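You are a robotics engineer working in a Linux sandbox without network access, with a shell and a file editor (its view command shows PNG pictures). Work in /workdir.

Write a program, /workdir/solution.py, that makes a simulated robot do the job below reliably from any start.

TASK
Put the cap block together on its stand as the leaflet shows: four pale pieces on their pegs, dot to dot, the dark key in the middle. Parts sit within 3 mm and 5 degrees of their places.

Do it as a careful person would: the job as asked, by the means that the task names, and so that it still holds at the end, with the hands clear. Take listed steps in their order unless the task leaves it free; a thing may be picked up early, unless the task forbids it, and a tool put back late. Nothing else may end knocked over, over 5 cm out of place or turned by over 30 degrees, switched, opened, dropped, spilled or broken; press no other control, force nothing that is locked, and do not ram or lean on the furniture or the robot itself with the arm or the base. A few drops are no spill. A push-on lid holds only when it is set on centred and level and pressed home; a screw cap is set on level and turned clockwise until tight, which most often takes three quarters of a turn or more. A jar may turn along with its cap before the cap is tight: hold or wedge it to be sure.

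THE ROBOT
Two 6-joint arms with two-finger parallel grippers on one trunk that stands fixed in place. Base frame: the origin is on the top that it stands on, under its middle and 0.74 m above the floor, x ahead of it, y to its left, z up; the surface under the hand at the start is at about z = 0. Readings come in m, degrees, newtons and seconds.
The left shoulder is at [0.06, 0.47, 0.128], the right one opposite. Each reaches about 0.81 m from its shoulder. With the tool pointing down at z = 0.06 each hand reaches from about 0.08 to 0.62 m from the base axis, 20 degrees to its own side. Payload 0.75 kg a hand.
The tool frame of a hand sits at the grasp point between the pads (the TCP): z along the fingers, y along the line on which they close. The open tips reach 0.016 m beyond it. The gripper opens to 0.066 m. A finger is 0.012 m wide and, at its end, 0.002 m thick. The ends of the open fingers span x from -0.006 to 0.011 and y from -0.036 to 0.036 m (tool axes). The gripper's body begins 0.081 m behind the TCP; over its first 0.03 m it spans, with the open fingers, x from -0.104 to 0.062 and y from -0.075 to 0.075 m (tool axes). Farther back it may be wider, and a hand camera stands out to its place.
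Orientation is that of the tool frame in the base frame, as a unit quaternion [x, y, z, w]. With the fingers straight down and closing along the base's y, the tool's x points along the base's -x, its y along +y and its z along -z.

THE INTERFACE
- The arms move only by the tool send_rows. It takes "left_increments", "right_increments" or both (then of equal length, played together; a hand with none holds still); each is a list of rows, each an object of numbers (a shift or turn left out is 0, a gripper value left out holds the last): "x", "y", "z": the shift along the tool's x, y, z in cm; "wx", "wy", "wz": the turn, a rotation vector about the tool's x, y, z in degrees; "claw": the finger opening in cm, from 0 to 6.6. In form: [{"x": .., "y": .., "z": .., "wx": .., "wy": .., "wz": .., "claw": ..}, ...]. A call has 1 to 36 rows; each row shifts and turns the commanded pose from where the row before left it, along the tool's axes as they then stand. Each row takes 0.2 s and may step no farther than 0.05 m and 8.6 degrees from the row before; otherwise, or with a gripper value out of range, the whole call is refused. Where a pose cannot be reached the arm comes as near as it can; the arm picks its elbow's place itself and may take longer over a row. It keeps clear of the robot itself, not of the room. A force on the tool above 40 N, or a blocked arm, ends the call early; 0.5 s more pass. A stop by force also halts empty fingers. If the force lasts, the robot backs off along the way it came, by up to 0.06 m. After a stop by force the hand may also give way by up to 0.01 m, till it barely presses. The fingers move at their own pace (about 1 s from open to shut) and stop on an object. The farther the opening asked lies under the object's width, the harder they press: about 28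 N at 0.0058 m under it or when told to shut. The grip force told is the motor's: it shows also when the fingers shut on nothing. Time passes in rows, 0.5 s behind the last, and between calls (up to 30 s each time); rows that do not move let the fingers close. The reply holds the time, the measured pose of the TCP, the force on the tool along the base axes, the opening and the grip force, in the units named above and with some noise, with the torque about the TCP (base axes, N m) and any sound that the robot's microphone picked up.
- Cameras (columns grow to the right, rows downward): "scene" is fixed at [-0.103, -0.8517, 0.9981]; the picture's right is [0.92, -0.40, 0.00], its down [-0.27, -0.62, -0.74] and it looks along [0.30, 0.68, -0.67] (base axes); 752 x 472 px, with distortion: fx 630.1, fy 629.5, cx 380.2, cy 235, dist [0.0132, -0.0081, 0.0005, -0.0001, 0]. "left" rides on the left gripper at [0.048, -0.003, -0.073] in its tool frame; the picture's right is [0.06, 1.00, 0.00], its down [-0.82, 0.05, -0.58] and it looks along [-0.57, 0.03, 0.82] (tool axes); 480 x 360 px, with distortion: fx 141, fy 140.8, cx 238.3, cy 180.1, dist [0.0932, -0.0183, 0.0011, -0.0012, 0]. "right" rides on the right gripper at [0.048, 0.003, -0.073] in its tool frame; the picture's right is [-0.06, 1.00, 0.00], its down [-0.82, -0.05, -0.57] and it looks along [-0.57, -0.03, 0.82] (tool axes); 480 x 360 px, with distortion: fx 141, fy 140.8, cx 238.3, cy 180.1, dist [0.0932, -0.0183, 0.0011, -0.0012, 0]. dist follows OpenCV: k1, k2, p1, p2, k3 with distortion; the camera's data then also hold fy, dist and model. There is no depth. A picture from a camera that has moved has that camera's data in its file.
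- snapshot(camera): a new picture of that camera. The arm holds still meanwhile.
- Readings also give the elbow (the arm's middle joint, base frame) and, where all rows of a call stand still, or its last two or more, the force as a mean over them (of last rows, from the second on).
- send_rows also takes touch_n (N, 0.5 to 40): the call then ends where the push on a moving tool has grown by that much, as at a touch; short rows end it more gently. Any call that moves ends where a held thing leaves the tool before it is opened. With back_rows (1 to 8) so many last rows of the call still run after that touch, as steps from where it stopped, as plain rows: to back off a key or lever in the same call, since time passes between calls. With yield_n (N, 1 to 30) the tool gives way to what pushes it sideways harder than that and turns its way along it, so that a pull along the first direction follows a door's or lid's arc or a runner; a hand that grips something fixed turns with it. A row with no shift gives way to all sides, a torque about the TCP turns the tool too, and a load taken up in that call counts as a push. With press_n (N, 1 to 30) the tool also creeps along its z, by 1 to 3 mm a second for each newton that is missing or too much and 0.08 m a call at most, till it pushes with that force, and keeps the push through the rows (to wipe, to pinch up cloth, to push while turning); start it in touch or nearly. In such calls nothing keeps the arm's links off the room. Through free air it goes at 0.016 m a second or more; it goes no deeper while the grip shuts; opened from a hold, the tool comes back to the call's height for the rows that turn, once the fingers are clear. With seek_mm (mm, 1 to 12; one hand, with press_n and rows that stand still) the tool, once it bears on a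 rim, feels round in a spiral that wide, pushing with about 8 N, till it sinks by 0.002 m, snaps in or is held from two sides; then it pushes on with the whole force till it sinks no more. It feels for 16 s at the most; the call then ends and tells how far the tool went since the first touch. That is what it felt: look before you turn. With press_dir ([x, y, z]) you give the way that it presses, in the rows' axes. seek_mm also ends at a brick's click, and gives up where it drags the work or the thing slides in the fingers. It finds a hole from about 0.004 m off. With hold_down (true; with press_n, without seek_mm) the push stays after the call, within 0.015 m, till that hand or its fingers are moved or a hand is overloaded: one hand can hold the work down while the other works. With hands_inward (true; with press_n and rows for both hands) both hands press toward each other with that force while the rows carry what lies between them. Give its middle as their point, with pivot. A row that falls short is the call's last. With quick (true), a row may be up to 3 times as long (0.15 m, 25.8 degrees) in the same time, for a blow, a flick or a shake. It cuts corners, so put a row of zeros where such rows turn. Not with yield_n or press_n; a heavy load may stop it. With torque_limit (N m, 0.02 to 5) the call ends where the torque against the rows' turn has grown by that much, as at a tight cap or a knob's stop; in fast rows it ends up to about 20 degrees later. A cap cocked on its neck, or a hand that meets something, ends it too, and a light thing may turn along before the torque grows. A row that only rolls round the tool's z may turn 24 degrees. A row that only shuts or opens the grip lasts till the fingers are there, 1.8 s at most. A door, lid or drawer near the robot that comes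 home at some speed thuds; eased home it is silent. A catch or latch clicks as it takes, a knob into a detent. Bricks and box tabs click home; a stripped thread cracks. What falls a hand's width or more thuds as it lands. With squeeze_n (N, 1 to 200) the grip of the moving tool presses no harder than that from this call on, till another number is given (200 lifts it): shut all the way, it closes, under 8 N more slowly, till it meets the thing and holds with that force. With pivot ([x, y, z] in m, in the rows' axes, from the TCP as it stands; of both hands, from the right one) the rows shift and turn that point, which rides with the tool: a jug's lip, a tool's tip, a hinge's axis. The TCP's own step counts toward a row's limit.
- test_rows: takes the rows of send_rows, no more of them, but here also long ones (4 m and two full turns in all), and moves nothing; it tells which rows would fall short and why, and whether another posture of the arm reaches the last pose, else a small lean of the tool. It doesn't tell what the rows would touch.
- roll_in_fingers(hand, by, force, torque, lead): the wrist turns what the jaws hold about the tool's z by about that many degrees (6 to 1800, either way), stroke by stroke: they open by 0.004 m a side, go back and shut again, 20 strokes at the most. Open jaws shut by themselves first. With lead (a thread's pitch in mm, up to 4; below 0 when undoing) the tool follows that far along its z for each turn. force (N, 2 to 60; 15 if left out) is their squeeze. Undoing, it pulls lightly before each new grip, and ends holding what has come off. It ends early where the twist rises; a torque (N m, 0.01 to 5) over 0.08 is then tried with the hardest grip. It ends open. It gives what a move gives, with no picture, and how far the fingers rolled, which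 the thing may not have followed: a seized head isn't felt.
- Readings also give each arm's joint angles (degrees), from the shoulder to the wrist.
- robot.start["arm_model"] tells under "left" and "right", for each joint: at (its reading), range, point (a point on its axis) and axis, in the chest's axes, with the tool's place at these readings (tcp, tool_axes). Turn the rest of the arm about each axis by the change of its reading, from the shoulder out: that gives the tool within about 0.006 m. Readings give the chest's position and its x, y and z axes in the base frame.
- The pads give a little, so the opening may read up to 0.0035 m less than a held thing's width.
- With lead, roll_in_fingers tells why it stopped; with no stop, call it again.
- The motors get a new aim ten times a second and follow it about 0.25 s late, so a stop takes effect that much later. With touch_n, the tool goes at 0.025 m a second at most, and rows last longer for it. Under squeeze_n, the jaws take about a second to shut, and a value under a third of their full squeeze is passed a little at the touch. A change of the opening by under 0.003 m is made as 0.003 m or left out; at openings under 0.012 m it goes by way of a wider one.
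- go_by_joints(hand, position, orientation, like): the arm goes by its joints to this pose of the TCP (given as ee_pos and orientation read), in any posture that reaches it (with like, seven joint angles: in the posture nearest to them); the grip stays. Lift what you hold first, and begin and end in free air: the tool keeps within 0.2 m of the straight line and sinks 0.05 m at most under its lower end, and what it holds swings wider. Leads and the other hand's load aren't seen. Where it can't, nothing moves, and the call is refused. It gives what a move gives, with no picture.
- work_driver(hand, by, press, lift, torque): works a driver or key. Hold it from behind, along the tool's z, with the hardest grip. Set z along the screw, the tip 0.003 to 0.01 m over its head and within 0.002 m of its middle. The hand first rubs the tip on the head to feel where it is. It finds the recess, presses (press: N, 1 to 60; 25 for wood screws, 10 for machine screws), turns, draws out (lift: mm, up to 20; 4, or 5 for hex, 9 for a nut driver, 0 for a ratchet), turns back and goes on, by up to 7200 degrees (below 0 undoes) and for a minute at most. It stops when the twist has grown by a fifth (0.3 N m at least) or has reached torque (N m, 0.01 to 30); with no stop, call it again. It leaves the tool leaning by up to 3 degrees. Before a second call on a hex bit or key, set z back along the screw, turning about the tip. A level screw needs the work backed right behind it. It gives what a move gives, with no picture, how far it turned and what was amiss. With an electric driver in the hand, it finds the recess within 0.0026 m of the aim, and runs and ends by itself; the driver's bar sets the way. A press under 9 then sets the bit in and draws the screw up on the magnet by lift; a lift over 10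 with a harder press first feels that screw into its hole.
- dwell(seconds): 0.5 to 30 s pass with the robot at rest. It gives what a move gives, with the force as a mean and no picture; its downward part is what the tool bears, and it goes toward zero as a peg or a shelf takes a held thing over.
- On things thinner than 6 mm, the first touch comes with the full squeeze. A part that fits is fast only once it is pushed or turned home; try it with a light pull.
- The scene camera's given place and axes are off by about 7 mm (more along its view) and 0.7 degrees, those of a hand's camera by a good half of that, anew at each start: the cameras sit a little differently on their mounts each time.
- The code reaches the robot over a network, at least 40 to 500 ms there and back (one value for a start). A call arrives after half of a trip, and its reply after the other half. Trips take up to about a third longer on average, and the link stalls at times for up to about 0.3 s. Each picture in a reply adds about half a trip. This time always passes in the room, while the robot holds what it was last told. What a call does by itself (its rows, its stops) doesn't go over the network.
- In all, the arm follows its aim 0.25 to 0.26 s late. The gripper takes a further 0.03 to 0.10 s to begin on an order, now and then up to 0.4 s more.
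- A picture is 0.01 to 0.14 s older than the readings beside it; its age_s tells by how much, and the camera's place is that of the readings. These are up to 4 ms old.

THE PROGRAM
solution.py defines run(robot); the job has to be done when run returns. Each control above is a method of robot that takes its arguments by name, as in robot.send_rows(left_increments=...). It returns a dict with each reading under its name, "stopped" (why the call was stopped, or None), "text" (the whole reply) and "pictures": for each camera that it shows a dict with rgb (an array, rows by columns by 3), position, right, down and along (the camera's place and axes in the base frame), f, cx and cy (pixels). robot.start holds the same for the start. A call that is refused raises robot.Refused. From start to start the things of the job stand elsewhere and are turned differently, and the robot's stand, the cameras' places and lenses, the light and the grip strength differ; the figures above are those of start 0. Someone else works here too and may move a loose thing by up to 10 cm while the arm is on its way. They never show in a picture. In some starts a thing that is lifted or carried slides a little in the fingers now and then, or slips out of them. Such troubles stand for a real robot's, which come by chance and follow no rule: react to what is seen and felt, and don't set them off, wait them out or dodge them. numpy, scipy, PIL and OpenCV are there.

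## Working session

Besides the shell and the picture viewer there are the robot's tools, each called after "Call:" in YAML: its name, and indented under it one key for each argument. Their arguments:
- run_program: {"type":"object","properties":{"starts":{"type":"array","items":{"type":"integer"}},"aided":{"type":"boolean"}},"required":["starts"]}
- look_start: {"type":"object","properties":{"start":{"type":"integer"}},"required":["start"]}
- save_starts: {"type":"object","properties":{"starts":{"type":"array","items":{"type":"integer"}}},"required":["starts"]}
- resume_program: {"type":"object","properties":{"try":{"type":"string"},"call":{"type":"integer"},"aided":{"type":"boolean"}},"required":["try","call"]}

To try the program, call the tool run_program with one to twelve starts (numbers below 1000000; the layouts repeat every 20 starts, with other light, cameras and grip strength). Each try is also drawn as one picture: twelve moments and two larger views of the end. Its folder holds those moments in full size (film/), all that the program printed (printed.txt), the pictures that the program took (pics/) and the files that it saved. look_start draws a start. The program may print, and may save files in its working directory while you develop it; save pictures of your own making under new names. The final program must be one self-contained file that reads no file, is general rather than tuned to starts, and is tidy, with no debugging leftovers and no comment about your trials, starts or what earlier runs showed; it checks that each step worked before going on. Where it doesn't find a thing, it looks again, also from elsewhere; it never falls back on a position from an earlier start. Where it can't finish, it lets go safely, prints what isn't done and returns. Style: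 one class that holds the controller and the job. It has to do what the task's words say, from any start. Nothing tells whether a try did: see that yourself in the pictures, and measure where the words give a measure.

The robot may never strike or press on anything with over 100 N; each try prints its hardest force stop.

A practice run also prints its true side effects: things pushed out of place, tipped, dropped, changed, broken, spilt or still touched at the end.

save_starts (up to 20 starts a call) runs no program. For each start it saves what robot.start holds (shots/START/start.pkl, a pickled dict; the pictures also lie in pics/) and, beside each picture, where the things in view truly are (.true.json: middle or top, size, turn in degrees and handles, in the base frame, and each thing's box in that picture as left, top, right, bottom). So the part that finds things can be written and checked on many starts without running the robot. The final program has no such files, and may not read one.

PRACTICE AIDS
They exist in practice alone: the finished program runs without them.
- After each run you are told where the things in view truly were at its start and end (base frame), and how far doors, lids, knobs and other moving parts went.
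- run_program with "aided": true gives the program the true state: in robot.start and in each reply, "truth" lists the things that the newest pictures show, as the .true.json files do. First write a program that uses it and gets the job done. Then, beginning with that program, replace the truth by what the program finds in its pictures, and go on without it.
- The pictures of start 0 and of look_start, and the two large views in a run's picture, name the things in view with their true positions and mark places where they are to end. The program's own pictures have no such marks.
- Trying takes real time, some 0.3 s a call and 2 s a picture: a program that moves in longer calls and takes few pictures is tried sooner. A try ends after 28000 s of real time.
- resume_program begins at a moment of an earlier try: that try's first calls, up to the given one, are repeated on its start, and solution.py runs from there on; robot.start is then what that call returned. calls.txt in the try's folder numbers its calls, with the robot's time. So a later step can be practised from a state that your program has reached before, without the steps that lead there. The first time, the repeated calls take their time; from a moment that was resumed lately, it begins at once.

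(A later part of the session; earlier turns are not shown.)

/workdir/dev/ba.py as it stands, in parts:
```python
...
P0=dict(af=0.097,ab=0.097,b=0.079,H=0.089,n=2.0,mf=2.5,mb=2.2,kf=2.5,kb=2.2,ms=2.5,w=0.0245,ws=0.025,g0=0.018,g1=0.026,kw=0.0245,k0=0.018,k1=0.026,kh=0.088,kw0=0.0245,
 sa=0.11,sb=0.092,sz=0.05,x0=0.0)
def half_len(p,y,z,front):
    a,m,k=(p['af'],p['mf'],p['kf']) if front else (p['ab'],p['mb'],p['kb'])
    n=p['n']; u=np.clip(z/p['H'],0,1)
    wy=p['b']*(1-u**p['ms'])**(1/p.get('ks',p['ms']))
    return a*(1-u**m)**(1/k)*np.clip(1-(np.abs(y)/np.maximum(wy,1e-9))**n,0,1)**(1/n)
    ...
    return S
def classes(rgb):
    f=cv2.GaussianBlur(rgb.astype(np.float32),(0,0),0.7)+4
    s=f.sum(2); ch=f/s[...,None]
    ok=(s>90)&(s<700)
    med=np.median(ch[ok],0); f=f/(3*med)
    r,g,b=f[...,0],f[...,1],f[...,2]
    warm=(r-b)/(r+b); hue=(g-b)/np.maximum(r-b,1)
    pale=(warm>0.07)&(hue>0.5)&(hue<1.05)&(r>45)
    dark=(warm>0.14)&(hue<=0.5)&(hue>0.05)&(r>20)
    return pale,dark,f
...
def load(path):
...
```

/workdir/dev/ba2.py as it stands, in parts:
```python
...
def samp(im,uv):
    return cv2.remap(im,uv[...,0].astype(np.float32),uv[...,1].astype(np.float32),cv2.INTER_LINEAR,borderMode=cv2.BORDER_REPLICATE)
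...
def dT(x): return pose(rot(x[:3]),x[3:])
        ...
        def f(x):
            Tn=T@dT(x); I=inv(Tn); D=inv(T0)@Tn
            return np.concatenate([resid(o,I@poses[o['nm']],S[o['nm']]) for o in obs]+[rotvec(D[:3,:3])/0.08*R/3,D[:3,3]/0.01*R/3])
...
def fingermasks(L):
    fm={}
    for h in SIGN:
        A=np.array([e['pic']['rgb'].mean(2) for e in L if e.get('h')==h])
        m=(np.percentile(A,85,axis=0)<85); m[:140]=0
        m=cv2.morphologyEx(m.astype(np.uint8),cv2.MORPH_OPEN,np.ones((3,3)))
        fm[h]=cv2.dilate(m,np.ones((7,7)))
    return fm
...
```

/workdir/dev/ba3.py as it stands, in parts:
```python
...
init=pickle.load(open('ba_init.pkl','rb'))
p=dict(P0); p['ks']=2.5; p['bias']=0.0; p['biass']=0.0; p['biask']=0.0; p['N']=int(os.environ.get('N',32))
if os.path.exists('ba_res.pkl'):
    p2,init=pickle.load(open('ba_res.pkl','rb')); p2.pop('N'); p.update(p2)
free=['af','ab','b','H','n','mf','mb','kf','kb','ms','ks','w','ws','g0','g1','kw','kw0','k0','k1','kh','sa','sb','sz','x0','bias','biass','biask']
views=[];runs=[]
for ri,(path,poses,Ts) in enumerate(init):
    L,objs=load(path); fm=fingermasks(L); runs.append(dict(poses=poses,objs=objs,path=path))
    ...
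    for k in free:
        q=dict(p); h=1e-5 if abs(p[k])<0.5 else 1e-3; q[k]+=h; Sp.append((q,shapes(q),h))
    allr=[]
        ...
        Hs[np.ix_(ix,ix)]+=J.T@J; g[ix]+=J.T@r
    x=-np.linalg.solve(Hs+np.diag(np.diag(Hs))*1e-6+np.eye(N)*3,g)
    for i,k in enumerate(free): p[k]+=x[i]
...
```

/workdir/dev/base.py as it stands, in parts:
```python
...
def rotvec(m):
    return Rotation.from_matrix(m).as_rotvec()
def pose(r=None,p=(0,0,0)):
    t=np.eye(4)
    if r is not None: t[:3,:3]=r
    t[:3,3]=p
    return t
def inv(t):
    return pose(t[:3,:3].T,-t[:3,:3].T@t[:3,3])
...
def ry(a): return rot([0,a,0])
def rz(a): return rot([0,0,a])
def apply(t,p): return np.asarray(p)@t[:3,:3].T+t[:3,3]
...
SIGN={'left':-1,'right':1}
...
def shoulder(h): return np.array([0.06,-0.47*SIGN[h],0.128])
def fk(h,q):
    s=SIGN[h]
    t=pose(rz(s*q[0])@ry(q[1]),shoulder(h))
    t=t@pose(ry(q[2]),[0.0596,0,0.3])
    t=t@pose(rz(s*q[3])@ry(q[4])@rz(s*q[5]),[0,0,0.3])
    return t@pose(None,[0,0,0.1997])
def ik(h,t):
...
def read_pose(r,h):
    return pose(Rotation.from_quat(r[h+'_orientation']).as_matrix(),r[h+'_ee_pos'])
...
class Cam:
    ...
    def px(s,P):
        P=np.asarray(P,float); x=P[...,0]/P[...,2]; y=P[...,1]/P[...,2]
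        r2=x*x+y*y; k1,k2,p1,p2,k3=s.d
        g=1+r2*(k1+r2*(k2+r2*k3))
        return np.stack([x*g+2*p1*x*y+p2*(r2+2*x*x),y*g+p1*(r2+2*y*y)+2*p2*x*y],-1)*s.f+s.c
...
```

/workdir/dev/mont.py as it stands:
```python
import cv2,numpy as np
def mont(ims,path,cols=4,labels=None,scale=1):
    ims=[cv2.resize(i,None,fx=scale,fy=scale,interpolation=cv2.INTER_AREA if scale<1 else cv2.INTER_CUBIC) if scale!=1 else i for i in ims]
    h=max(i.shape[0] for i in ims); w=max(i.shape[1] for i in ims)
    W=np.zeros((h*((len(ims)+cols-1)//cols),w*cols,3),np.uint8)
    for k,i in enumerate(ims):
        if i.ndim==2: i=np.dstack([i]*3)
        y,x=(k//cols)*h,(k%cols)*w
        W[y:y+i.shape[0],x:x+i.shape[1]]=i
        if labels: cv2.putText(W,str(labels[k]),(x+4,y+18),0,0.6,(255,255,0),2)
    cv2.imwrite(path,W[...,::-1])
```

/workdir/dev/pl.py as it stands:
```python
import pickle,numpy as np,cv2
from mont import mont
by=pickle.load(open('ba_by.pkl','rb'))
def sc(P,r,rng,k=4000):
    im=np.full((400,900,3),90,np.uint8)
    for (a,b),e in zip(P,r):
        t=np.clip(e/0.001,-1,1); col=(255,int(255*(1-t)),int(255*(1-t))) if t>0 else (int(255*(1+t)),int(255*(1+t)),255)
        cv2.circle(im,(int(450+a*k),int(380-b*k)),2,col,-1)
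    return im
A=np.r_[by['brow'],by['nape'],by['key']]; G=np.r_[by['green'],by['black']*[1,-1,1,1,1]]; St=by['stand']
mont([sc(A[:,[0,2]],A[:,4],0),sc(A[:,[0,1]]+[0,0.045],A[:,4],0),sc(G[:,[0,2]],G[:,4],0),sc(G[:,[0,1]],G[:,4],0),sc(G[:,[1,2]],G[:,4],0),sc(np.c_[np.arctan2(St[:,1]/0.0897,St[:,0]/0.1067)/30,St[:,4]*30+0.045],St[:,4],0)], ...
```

View /workdir/v/a.png

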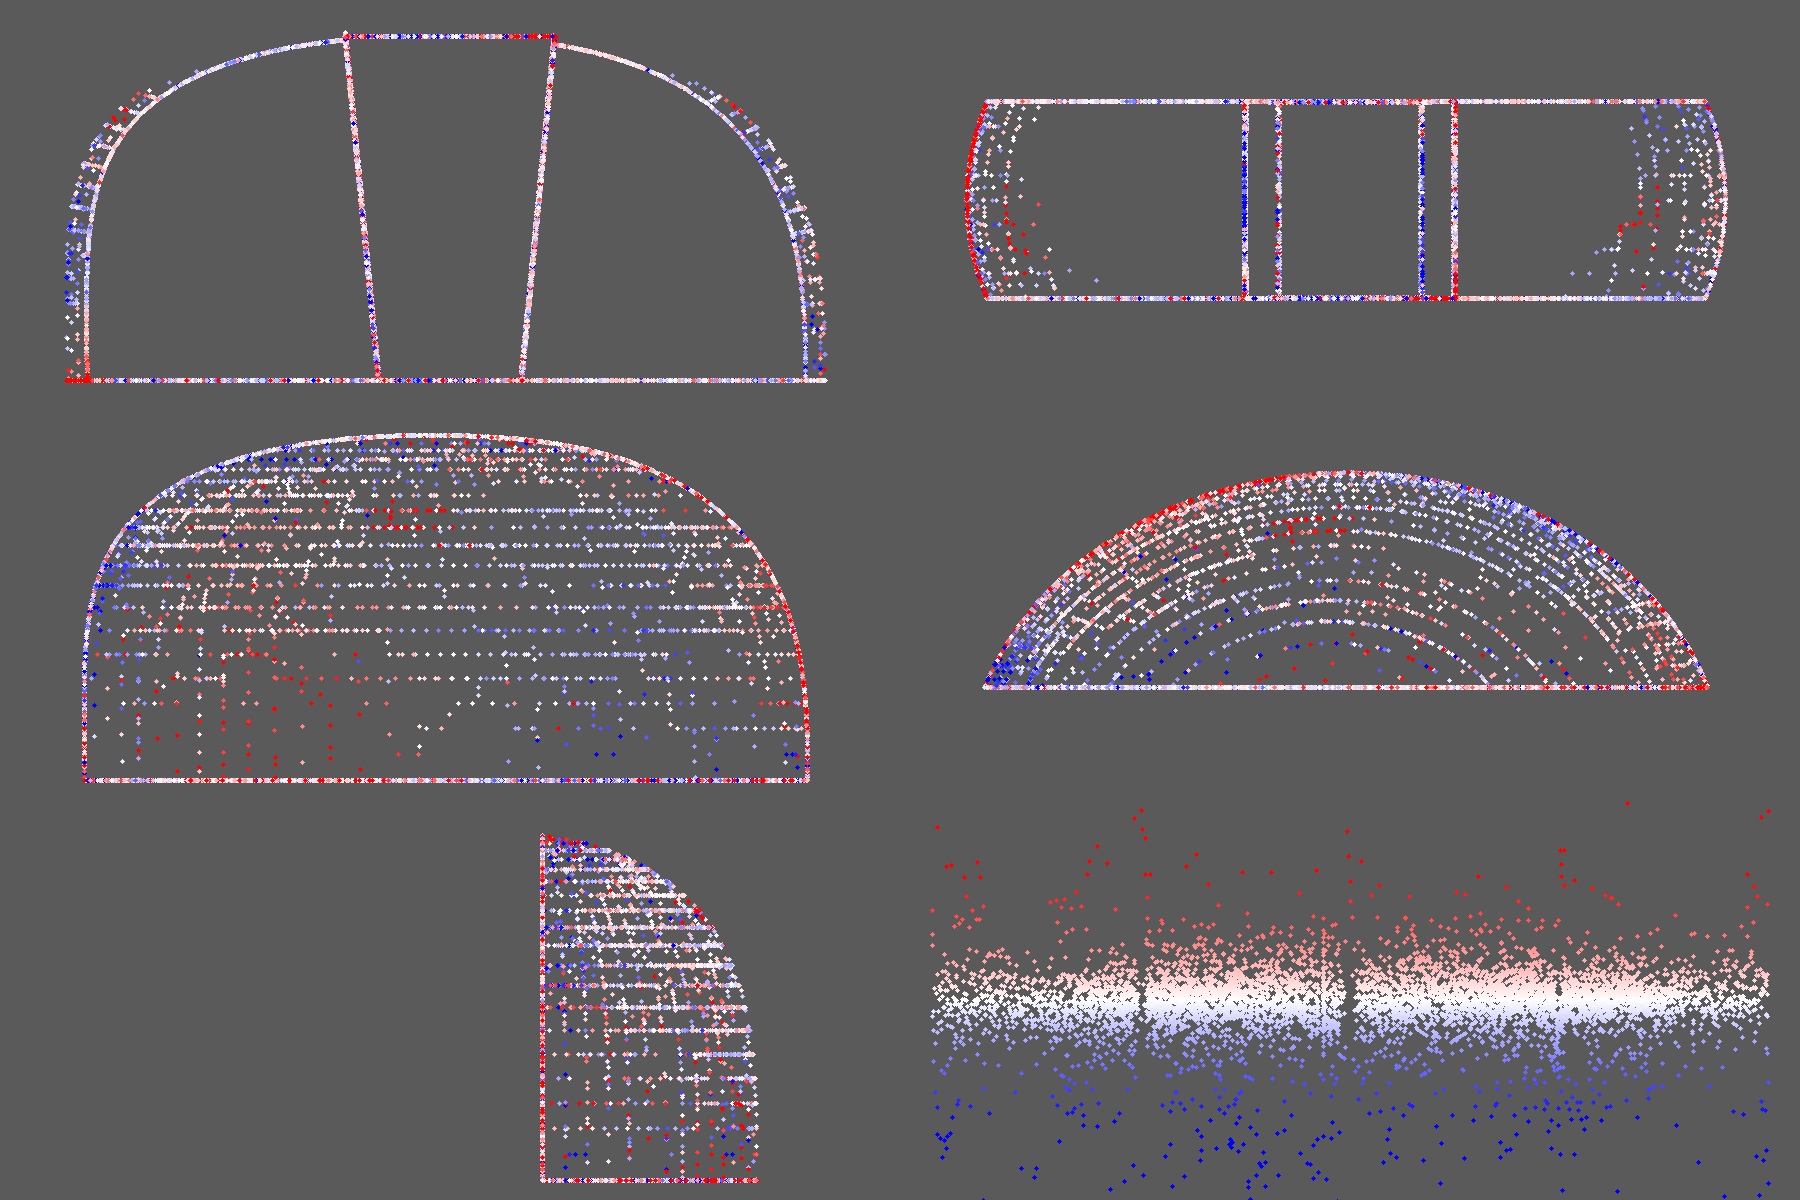

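```bash
cd /workdir/dev; python3 - <<'E'
s=open('ba.py').read()
a=s.index('def half_len'); b=s.index('def classes')
new='''
def surf(p,u,t):
    """u: height fraction, t: angle (0 = nape)"""
    u=np.clip(u,0,1); c,s=np.cos(t),np.sin(t)
    m=p['m']+p['mc']*c+p['mc2']*c*c; k=p['k']+p['kc']*c+p['kc2']*c*c
    r=(1-u**m)**(1/k)*(1+p['r1']*u+p['r2']*u*u)
    x=p['a']*r*c+p['xc']+p['x1']*u+p['x2']*u*u+p['x3']*u**3
    y=p['b']*r*s*(1+(p['egg']+p['egg1']*u)*c+p['sq']*c*c)
    return x,y
def bisect(f,lo,hi):
    lo=np.array(lo,float);hi=np.array(hi,float)
    for _ in range(45):
        m=(lo+hi)/2; g=f(m)>0; lo=np.where(g,m,lo); hi=np.where(g,hi,m)
    return (lo+hi)/2
def xat(p,u,y,front):
    z=0*u+0*y
    if front: t=np.pi-bisect(lambda t:np.abs(y)-surf(p,u,np.pi-t)[1],z,z+np.pi/2)
    else: t=bisect(lambda t:np.abs(y)-surf(p,u,t)[1],z,z+np.pi/2)
    return surf(p,u,t)[0]
def shapes(p):
    S={}; H=p['H']
    lv=np.sin(np.linspace(0,np.pi/2,22)); K=[]
    for name,front in(('brow',True),('nape',False)):
        ys=np.linspace(-p['w'],p['w'],9); sg=-1 if front else 1
        gap=lambda u:p['g0']+(p['g1']-p['g0'])*u
        ut=bisect(lambda u:sg*xat(p,u,ys,front)-gap(u),0*ys,0*ys+1)
        U=lv[:,None]*ut; Y=ys+0*U; X=xat(p,U,Y,front)
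        S[name]=np.r_[np.c_[X.ravel(),Y.ravel(),H*U.ravel()],[[sg*p['g0'],p['w'],0],[sg*p['g0'],-p['w'],0]]]
        K+=[np.c_[sg*(p['k0']+(p['k1']-p['k0'])*ut),ys*p['kw']/p['w'],ut*H+p['kdz']],[[sg*p['k0'],p['kw'],0],[sg*p['k0'],-p['kw'],0]]]
    for x in np.linspace(-0.018,0.018,5):
        ys=np.linspace(-p['w'],p['w'],5); front=x<p['xc']+p['x1']+p['x2']+p['x3']; sg=-1 if front else 1
        ut=bisect(lambda u:np.where(surf(p,u,np.pi/2)[1]>abs(ys),sg*(xat(p,u,ys,front)-x),-1),0*ys,0*ys+1)
        K.append(np.c_[x+0*ys,ys*p['kw']/p['w'],ut*H+p['kdz']])
    S['key']=np.concatenate(K)
    ut=bisect(lambda u:surf(p,u,np.pi/2)[1]-p['ws'],0,1)
    U=lv[:,None]*ut*np.ones(33); z=0*U
    t0=bisect(lambda t:p['ws']-surf(p,U,t)[1],z,z+np.pi/2); t1=np.pi-bisect(lambda t:p['ws']-surf(p,U,np.pi-t)[1],z,z+np.pi/2)
    X,Y=surf(p,U,t0+(t1-t0)*np.linspace(0,1,33)); S['green']=np.c_[X.ravel(),Y.ravel(),H*U.ravel()]; S['black']=S['green']*[1,-1,1]
    N=int(p['N']); t=np.arange(N)*2*np.pi/N
    S['stand']=np.c_[p['sa']*np.cos(t),p['sb']*np.sin(t)*(1+p['segg']*np.cos(t)),0*t]
    return S
'''
s=s[:a]+new+s[b:]
a=s.index('P0=dict'); b=s.index('def surf')
s=s[:a]+'''P0=dict(a=0.095,b=0.077,H=0.0875,m=3.4,mc=0,mc2=0,k=2.6,kc=0,kc2=0,r1=0,r2=0,xc=0,x1=-0.004,x2=0,x3=0,egg=0.03,egg1=0,sq=0,w=0.0246,ws=0.0246,g0=0.0177,g1=0.0262,k0=0.018,k1=0.0262,kw=0.0246,kdz=0,sa=0.1067,sb=0.0897,segg=0,sz=0.049,N=32,bias=0.1,biass=0.1,biask=0)
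'''+s[b:]
open('ba.py','w').write(s)
s=open('ba3.py').read()
a=s.index('p=dict(P0)'); b=s.index('views=[]')
s=s[:a]+'''p=dict(P0)
p2,init=pickle.load(open('ba_res.pkl','rb'))
if 'egg' in p2: p.update(p2)
p.update(eval(os.environ.get('SET','{}')))
free=[k for k in p if k not in ['N']+os.environ.get('FIX','').split()]
'''+s[b:]
s=s.replace("h=1e-5 if abs(p[k])<0.5 else 1e-3","h=1e-5")
s=s.replace("np.eye(N)*3","np.eye(N)*0.3")
open('ba3.py','w').write(s)
E
time FIX="xc mc mc2 kc kc2 r1 r2 x3 egg1 sq" python3 ba3.py 10 0; python3 pl.py
```

```text
0 22361 0.24199144407629683 0.16068154375922364
1 22419 0.13577890324535824 0.037825059101654845
2 22403 0.12340753043275643 0.03700397268223006
3 22412 0.1209689269035138 0.037256826699982155
4 22418 0.12029323506953343 0.03724685520563833
5 22411 0.11928619450001608 0.03721386818972826
6 22414 0.11992240621072776 0.03729811724814848
7 22408 0.11993966326995331 0.03730810424848269
8 22412 0.11951756536032204 0.03747992147064073
9 22412 0.11974417254466918 0.037346064608245584
{'a': 0.09532, 'b': 0.07797, 'H': 0.08732, 'm': 3.53939, 'mc': 0.0, 'mc2': 0.0, 'k': 2.56614, 'kc': 0.0, 'kc2': 0.0, 'r1': 0.0, 'r2': 0.0, 'xc': 0.0, 'x1': -0.00612, 'x2': -0.00037, 'x3': 0.0, 'egg': 0.04337, 'egg1': 0.0, 'sq': 0.0, 'w': 0.02461, 'ws': 0.02466, 'g0': 0.01819, 'g1': 0.02676, 'k0': 0.01791, 'k1': 0.02648, 'kw': 0.02454, 'kdz': 0.00015, 'sa': 0.10665, 'sb': 0.08965, 'segg': -0.00184, 'sz': 0.04878, 'N': 32.0, 'bias': 0.10538, 'biass': 0.10737, 'biask': -0.1244}
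brow [-0.0967 -0.0246  0.    ] [-0.0182  0.0246  0.0869] [0.0785 0.0492 0.0869]
nape [ 0.0182 -0.0246  0.    ] [0.0953 0.0246 0.0857] [0.0771 0.0492 0.0857]
key [-0.0264 -0.0245  0.    ] [0.0263 0.0245 0.0875] [0.0528 0.0491 0.0875]
green [-0.0913  0.0247  0.    ] [0.0908 0.078  0.086 ] [0.1821 0.0534 0.086 ]
black [-0.0913 -0.078   0.    ] [ 0.0908 -0.0247  0.086 ] [0.1821 0.0534 0.086 ]
stand [-0.1066 -0.0897  0.    ] [0.1066 0.0897 0.    ] [0.2133 0.1793 0.    ]
[ 2.   1.1  1.7  0.5  0.7 -0.7 -0.3 -1.2 -0.9  0.3  0.   3.  -2.4 -0.6  0.1] [ 0.2848 -0.08  ] [0.     0.     0.0586]
[-0.5 -0.3 -0.8  1.6 -1.  -1.  -2.5  1.6 -2.8 -0.3  0.1 -1.8  1.6 -0.4  0.3] [0.335  0.0204] [ 0.     0.    -0.077]
brow 3522 0.1265788759173507
nape 2532 0.12862102844766388
green 3834 0.1223422182970615
black 2701 0.11260819205254477
key 3403 0.17818744448781992
stand 6420 0.0967063459307049
real	3m17.785s
user	2m58.800s
sys	0m1.032s
```

View /workdir/v/a.png

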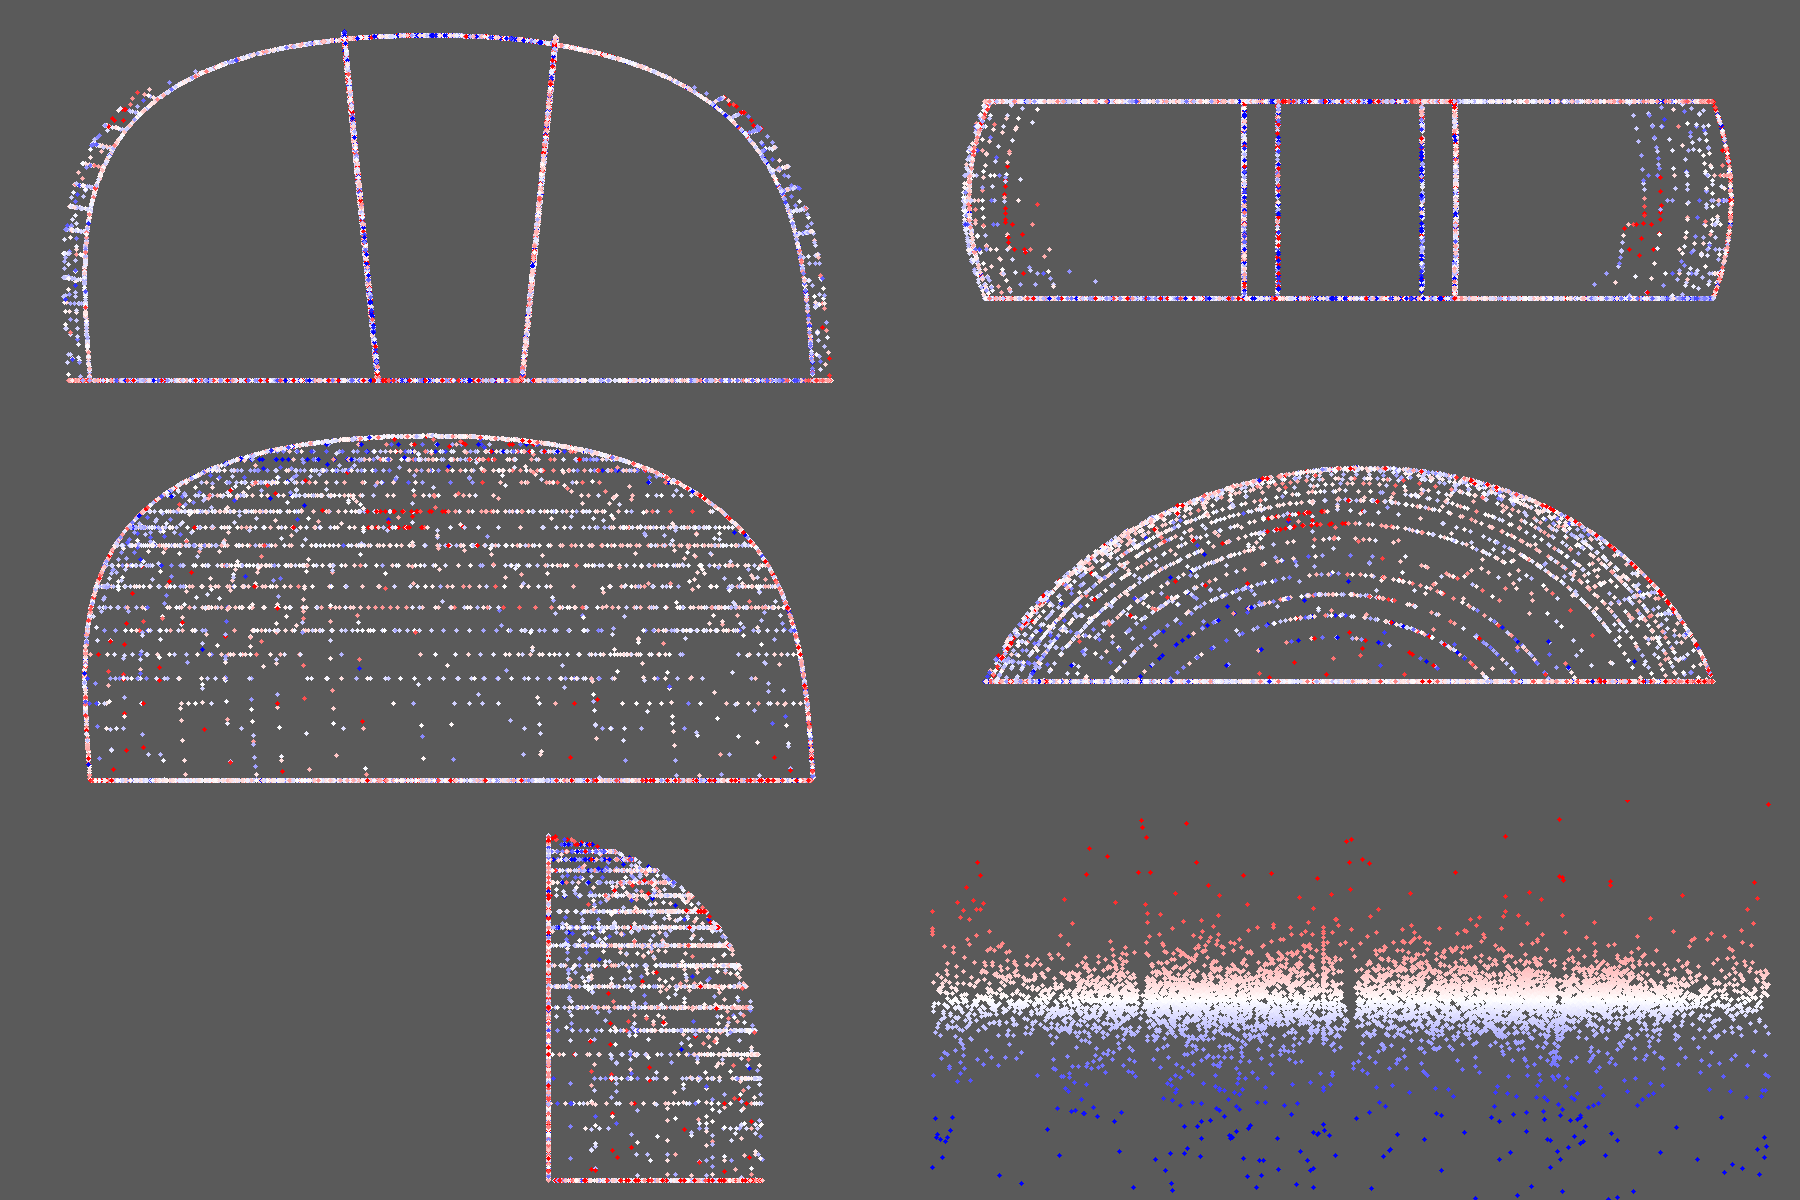

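```bash
cd /workdir/dev; cat > pegs.py <<'E'
from ba2 import *
p,init=pickle.load(open('ba_res.pkl','rb')); S=shapes(p)
V=[]
for path,poses,Ts in init:
    L,objs=load(path); fm=fingermasks(L)
    for e,T in zip(L[1:],Ts[1:]):
        M=inv(T)@poses['stand']
        V.append((Cam(e['pic']),M,fm[e['h']],T,poses))
pickle.dump((p,S),open('shape.pkl','wb'))
k=4000
X,Y=np.meshgrid((np.arange(920)-460)/k,-(np.arange(760)-380)/k)
ims=[]
for z in [0,0.006,0.012,0.015]:
    A=[]
    for c,M,fm,T,_ in V:
        if np.linalg.norm(M[:3,3])>0.24: continue
        P=apply(M,np.dstack([X,Y,X*0+z])); uv=c.px(P)
        im=samp(c.rgb.astype(np.float32),uv); ok=(samp(fm.astype(np.float32),uv)<0.1)&(uv[...,0]>0)&(uv[...,0]<479)&(uv[...,1]>0)&(uv[...,1]<359)&(np.hypot(P[...,0],P[...,1])<2*P[...,2])
        im[~ok]=np.nan; A.append(im.astype(np.float16))
    A=np.array(A); print(len(A))
    ims.append(np.nan_to_num(np.nanmean(A,0,dtype=np.float32)).astype(np.uint8))
pickle.dump(ims,open('rect.pkl','wb'))
mont(ims,'../v/a.png',2)
E
time python3 pegs.py
```

```text
39
39
39
39/workdir/dev/ba2.py:22: RuntimeWarning: overflow encountered in cast
  return cv2.remap(im,uv[...,0].astype(np.float32),uv[...,1].astype(np.float32),cv2.INTER_LINEAR,borderMode=cv2.BORDER_REPLICATE)

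real	0m19.093s
user	0m13.949s
sys	0m2.238s
```

View /workdir/v/a.png

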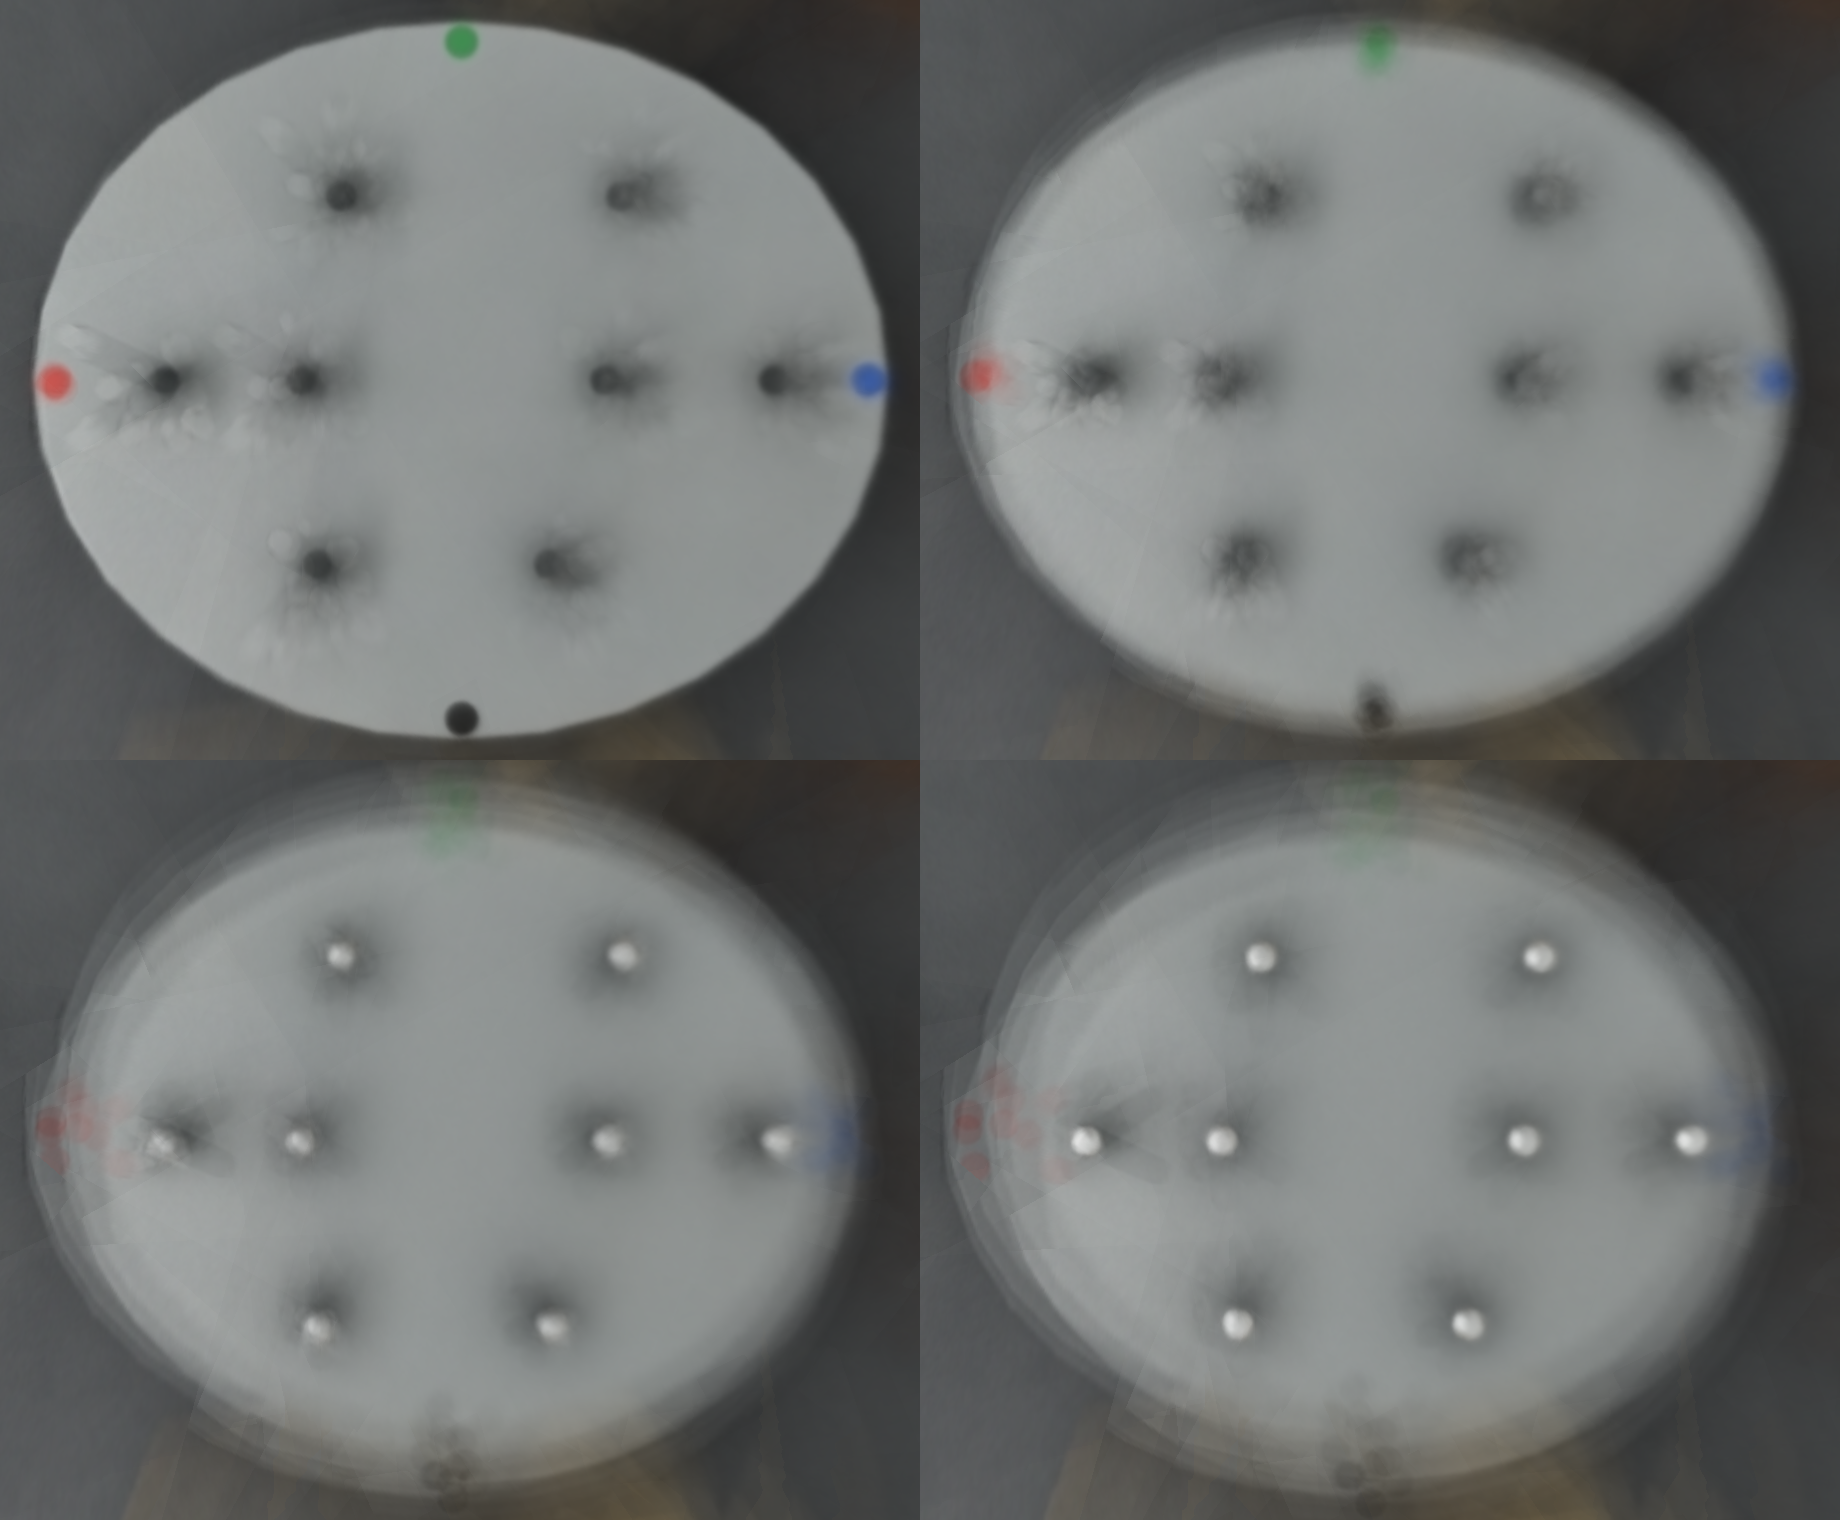

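```bash
cd /workdir/dev; cat > kin1.py <<'E'
from ba2 import *
p,init=pickle.load(open('ba_res.pkl','rb'))
def frames(h,q):
    s=SIGN[h]; out=[]
    t=pose(rz(s*q[0]),shoulder(h)); out.append((t[:3,3],s*t[:3,2]))
    t=t@pose(ry(q[1])); out.append((t[:3,3],t[:3,1]))
    t=t@pose(ry(q[2]),[0.0596,0,0.3]); out.append((t[:3,3],t[:3,1]))
    t=t@pose(rz(s*q[3]),[0,0,0.2]); out.append((t[:3,3],s*t[:3,2]))
    t=t@pose(ry(q[4]),[0,0,0.1]); out.append((t[:3,3],t[:3,1]))
    t=t@pose(rz(s*q[5]),[0,0,0.1]); out.append((t[:3,3],s*t[:3,2]))
    return out,t@pose(None,[0,0,0.0997])
def grav(h,q):
    F,T=frames(h,q); P=[f[0] for f in F]
    ms=[(1,(P[1]+P[2])/2,0.79),(2,(P[2]+P[3])/2,0.32),(3,(P[3]+P[4])/2,0.41),(4,(P[4]+P[5])/2,0.12),(5,apply(T,[0.01,0,-0.1]),0.6)]
    return np.array([sum(np.cross(c-F[j][0],[0,0,-9.81*m])@F[j][1] for k,c,m in ms if k>=j) for j in range(6)])
if __name__=='__main__':
  for path,poses,Ts in init:
    L,objs=load(path)
    for h in SIGN:
        D=[(ik(h,read_pose(e['r'],h)),inv(read_pose(e['r'],h))@Cam(e['pic']).T,T,ik(h,e['cmd'])) for e,T in zip(L,Ts) if e.get('h')==h]
        C=D[0][1]; G=[grav(h,d[0]) for d in D]
        dirs=[np.sign(D[i][0]-D[i-1][0])*(i>0) for i in range(len(D))]
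        for mode in range(4):
            def f(x):
                out=[]
                for (q,C,T,qc),g,dr in zip(D,G,dirs):
                    qq=q+x[:6]+(x[12:18]*g if mode>=1 else 0)+(x[18:24]*np.tanh(g/0.05) if mode>=2 else 0)+(x[24:30]*dr if mode>=3 else 0)
                    E=inv(T)@fk(h,qq)@C@dT(x[6:12]); out+=list(rotvec(E[:3,:3])/0.003)+list(E[:3,3]/0.001)
                return np.r_[out,x[:6]/0.1,x[6:9]/0.007,x[9:12]/0.004,x[12:]/0.1]
            r=least_squares(f,np.zeros(30),loss='soft_l1'); x=r.x; e=r.fun[:-30].reshape(-1,6)
            print(path[-15:],h,mode,'rot',np.degrees(np.median(abs(e[:,:3]),0)*0.003).round(2),'pos',np.median(abs(e[:,3:]),0).round(2))
            if mode in(1,3): print('   off',np.degrees(x[:6]).round(2),'cam',np.degrees(x[6:9]).round(2),(x[9:12]*1e3).round(1),'comp',np.degrees(x[12:18]).round(2),'play',np.degrees(x[18:24]).round(2),'dir',np.degrees(x[24:]).round(2))
        A=np.degrees([d[0]-d[3] for d in D]); G=np.array(G); dr=np.array(dirs)
        for j in range(6):
            M=np.c_[np.ones(len(A)),G[:,j],dr[:,j]][1:]; c=np.linalg.lstsq(M,A[1:,j],rcond=None)[0]
            print('      read-cmd',j,c.round(2),np.std(A[1:,j]-M@c).round(2),'g range',G[:,j].min().round(2),G[:,j].max().round(2))
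E
time python3 kin1.py
```

```text
_start8/log.pkl left 0 rot [0.08 0.19 0.17] pos [3.85 2.25 1.22]
_start8/log.pkl left 1 rot [0.15 0.12 0.16] pos [2.99 1.41 0.6 ]
   off [-0.36 -2.81  7.59  4.3  -3.66  0.99] cam [-0.67  0.06  0.01] [ 3.2 -1.  -5.8] comp [-0.    0.14 -1.59  0.48  1.53  8.5 ] play [0. 0. 0. 0. 0. 0.] dir [0. 0. 0. 0. 0. 0.]
_start8/log.pkl left 2 rot [0.13 0.11 0.15] pos [3.01 1.41 0.58]
_start8/log.pkl left 3 rot [0.1  0.13 0.14] pos [2.99 1.39 0.54]
   off [-0.36 -1.47  3.65  4.31 -3.7   1.01] cam [-0.63  0.09  0.04] [ 3.1 -1.  -5.7] comp [-0.    0.15 -1.49  0.28  1.47 -0.18] play [-0.   -1.47  3.65  0.05 -0.03  0.52] dir [ 0.03 -0.03 -0.06  0.09 -0.13  0.08]
      read-cmd 0 [-0.03  0.   -0.11] 0.12 g range 0.0 0.0
      read-cmd 1 [-0.25  0.19 -0.64] 0.19 g range 1.28 7.84
      read-cmd 2 [-0.66  0.32 -0.33] 0.23 g range 3.0 3.65
      read-cmd 3 [ 0.01  0.65 -0.2 ] 0.17 g range -0.41 0.35
      read-cmd 4 [ 0.03  0.37 -0.12] 0.21 g range -0.37 0.35
      read-cmd 5 [-0.02 -2.28 -0.22] 0.23 g range -0.04 0.02
_start8/log.pkl right 0 rot [0.15 0.1  0.14] pos [0.76 1.33 1.04]
_start8/log.pkl right 1 rot [0.14 0.12 0.14] pos [0.74 1.06 0.93]
   off [ 1.21  0.41 -2.26 -3.55 -0.48 -3.67] cam [-0.54  0.11  0.02] [ 7.3 -0.1  1.3] comp [ 0.   -0.    0.68  0.05 -0.68  1.35] play [0. 0. 0. 0. 0. 0.] dir [0. 0. 0. 0. 0. 0.]
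_start8/log.pkl right 2 rot [0.15 0.12 0.09] pos [0.76 1.05 1.02]
_start8/log.pkl right 3 rot [0.14 0.12 0.08] pos [0.72 0.77 0.79]
   off [ 1.24  0.18 -0.44 -3.6  -0.47 -3.6 ] cam [-0.51  0.13  0.03] [7.1 0.  1.2] comp [ 0.    0.01  0.25 -0.36 -1.04  0.22] play [-0.    0.18 -0.44  0.08  0.11  0.02] dir [-0.02  0.    0.15 -0.06  0.05 -0.02]
      read-cmd 0 [ 0.02  0.   -0.1 ] 0.1 g range 0.0 0.0
      read-cmd 1 [-0.19  0.2  -0.65] 0.16 g range 1.11 8.12
      read-cmd 2 [ 1.07 -0.2  -0.4 ] 0.17 g range 3.04 3.65
      read-cmd 3 [-0.03  0.51 -0.22] 0.14 g range -0.43 0.4
      read-cmd 4 [ 0.07  0.33 -0.17] 0.19 g range -0.34 0.36
      read-cmd 5 [ 0.04 -5.71 -0.2 ] 0.18 g range -0.03 0.03
_start1/log.pkl left 0 rot [0.12 0.11 0.08] pos [0.88 0.99 0.46]
_start1/log.pkl left 1 rot [0.11 0.06 0.09] pos [0.77 0.71 0.43]
   off [-0.68 -0.88  2.62  2.2  -1.23  1.31] cam [-0.03 -0.05 -0.  ] [-2.6  4.4  3.9] comp [-0.    0.03 -0.51  0.    0.34  3.36] play [0. 0. 0. 0. 0. 0.] dir [0. 0. 0. 0. 0. 0.]
_start1/log.pkl left 2 rot [0.11 0.05 0.07] pos [0.74 0.7  0.38]
_start1/log.pkl left 3 rot [0.12 0.04 0.07] pos [0.65 0.59 0.33]
   off [-0.69 -0.93  1.35  2.21 -1.25  1.3 ] cam [-0.02 -0.03  0.01] [-2.6  4.3  3.9] comp [-0.    0.04 -0.54  0.05  1.    0.15] play [ 0.   -0.    1.35 -0.02 -0.15  0.2 ] dir [ 0.   -0.03 -0.01 -0.01 -0.02 -0.01]
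      read-cmd 0 [-0.02  0.   -0.2 ] 0.25 g range 0.0 0.0
      read-cmd 1 [ 0.27  0.09 -0.42] 0.38 g range -0.79 7.84
      read-cmd 2 [ 0.17  0.08 -0.32] 0.17 g range 3.04 3.75
      read-cmd 3 [ 0.    0.66 -0.31] 0.2 g range -0.37 0.4
      read-cmd 4 [ 0.01  0.33 -0.18] 0.14 g range -0.29 0.33
      read-cmd 5 [ 0.07 -7.92 -0.3 ] 0.28 g range -0.03 0.04
_start1/log.pkl right 0 rot [0.15 0.07 0.07] pos [0.69 0.46 0.59]
_start1/log.pkl right 1 rot [0.11 0.08 0.07] pos [0.57 0.56 0.43]
   off [ 0.9  -0.28  0.1  -1.68 -1.11  1.43] cam [-0.35 -0.17 -0.11] [1.2 0.7 1.1] comp [-0.    0.03  0.04  0.27 -0.56  2.  ] play [0. 0. 0. 0. 0. 0.] dir [0. 0. 0. 0. 0. 0.]
_start1/log.pkl right 2 rot [0.11 0.07 0.06] pos [0.58 0.55 0.41]
_start1/log.pkl right 3 rot [0.11 0.08 0.06] pos [0.54 0.64 0.49]
   off [ 0.92 -0.15  0.08 -1.68 -1.11  1.46] cam [-0.35 -0.17 -0.11] [1.1 0.8 1.1] comp [ 0.    0.03  0.03  0.13 -0.65  0.03] play [-0.   -0.15  0.08  0.02  0.    0.15] dir [ 0.01 -0.02 -0.03 -0.04 -0.03  0.03]
      read-cmd 0 [ 0.01  0.   -0.11] 0.13 g range 0.0 0.0
      read-cmd 1 [-0.05  0.17 -0.54] 0.33 g range 1.48 8.3
      read-cmd 2 [ 0.27  0.06 -0.31] 0.25 g range 3.04 3.72
      read-cmd 3 [ 0.01  0.77 -0.15] 0.19 g range -0.44 0.41
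      read-cmd 4 [-0.01  0.43 -0.14] 0.2 g range -0.3 0.34
      read-cmd 5 [ 0.01 -2.73 -0.13] 0.25 g range -0.03 0.02
real	0m31.846s
user	0m23.876s
sys	0m0.163s
```

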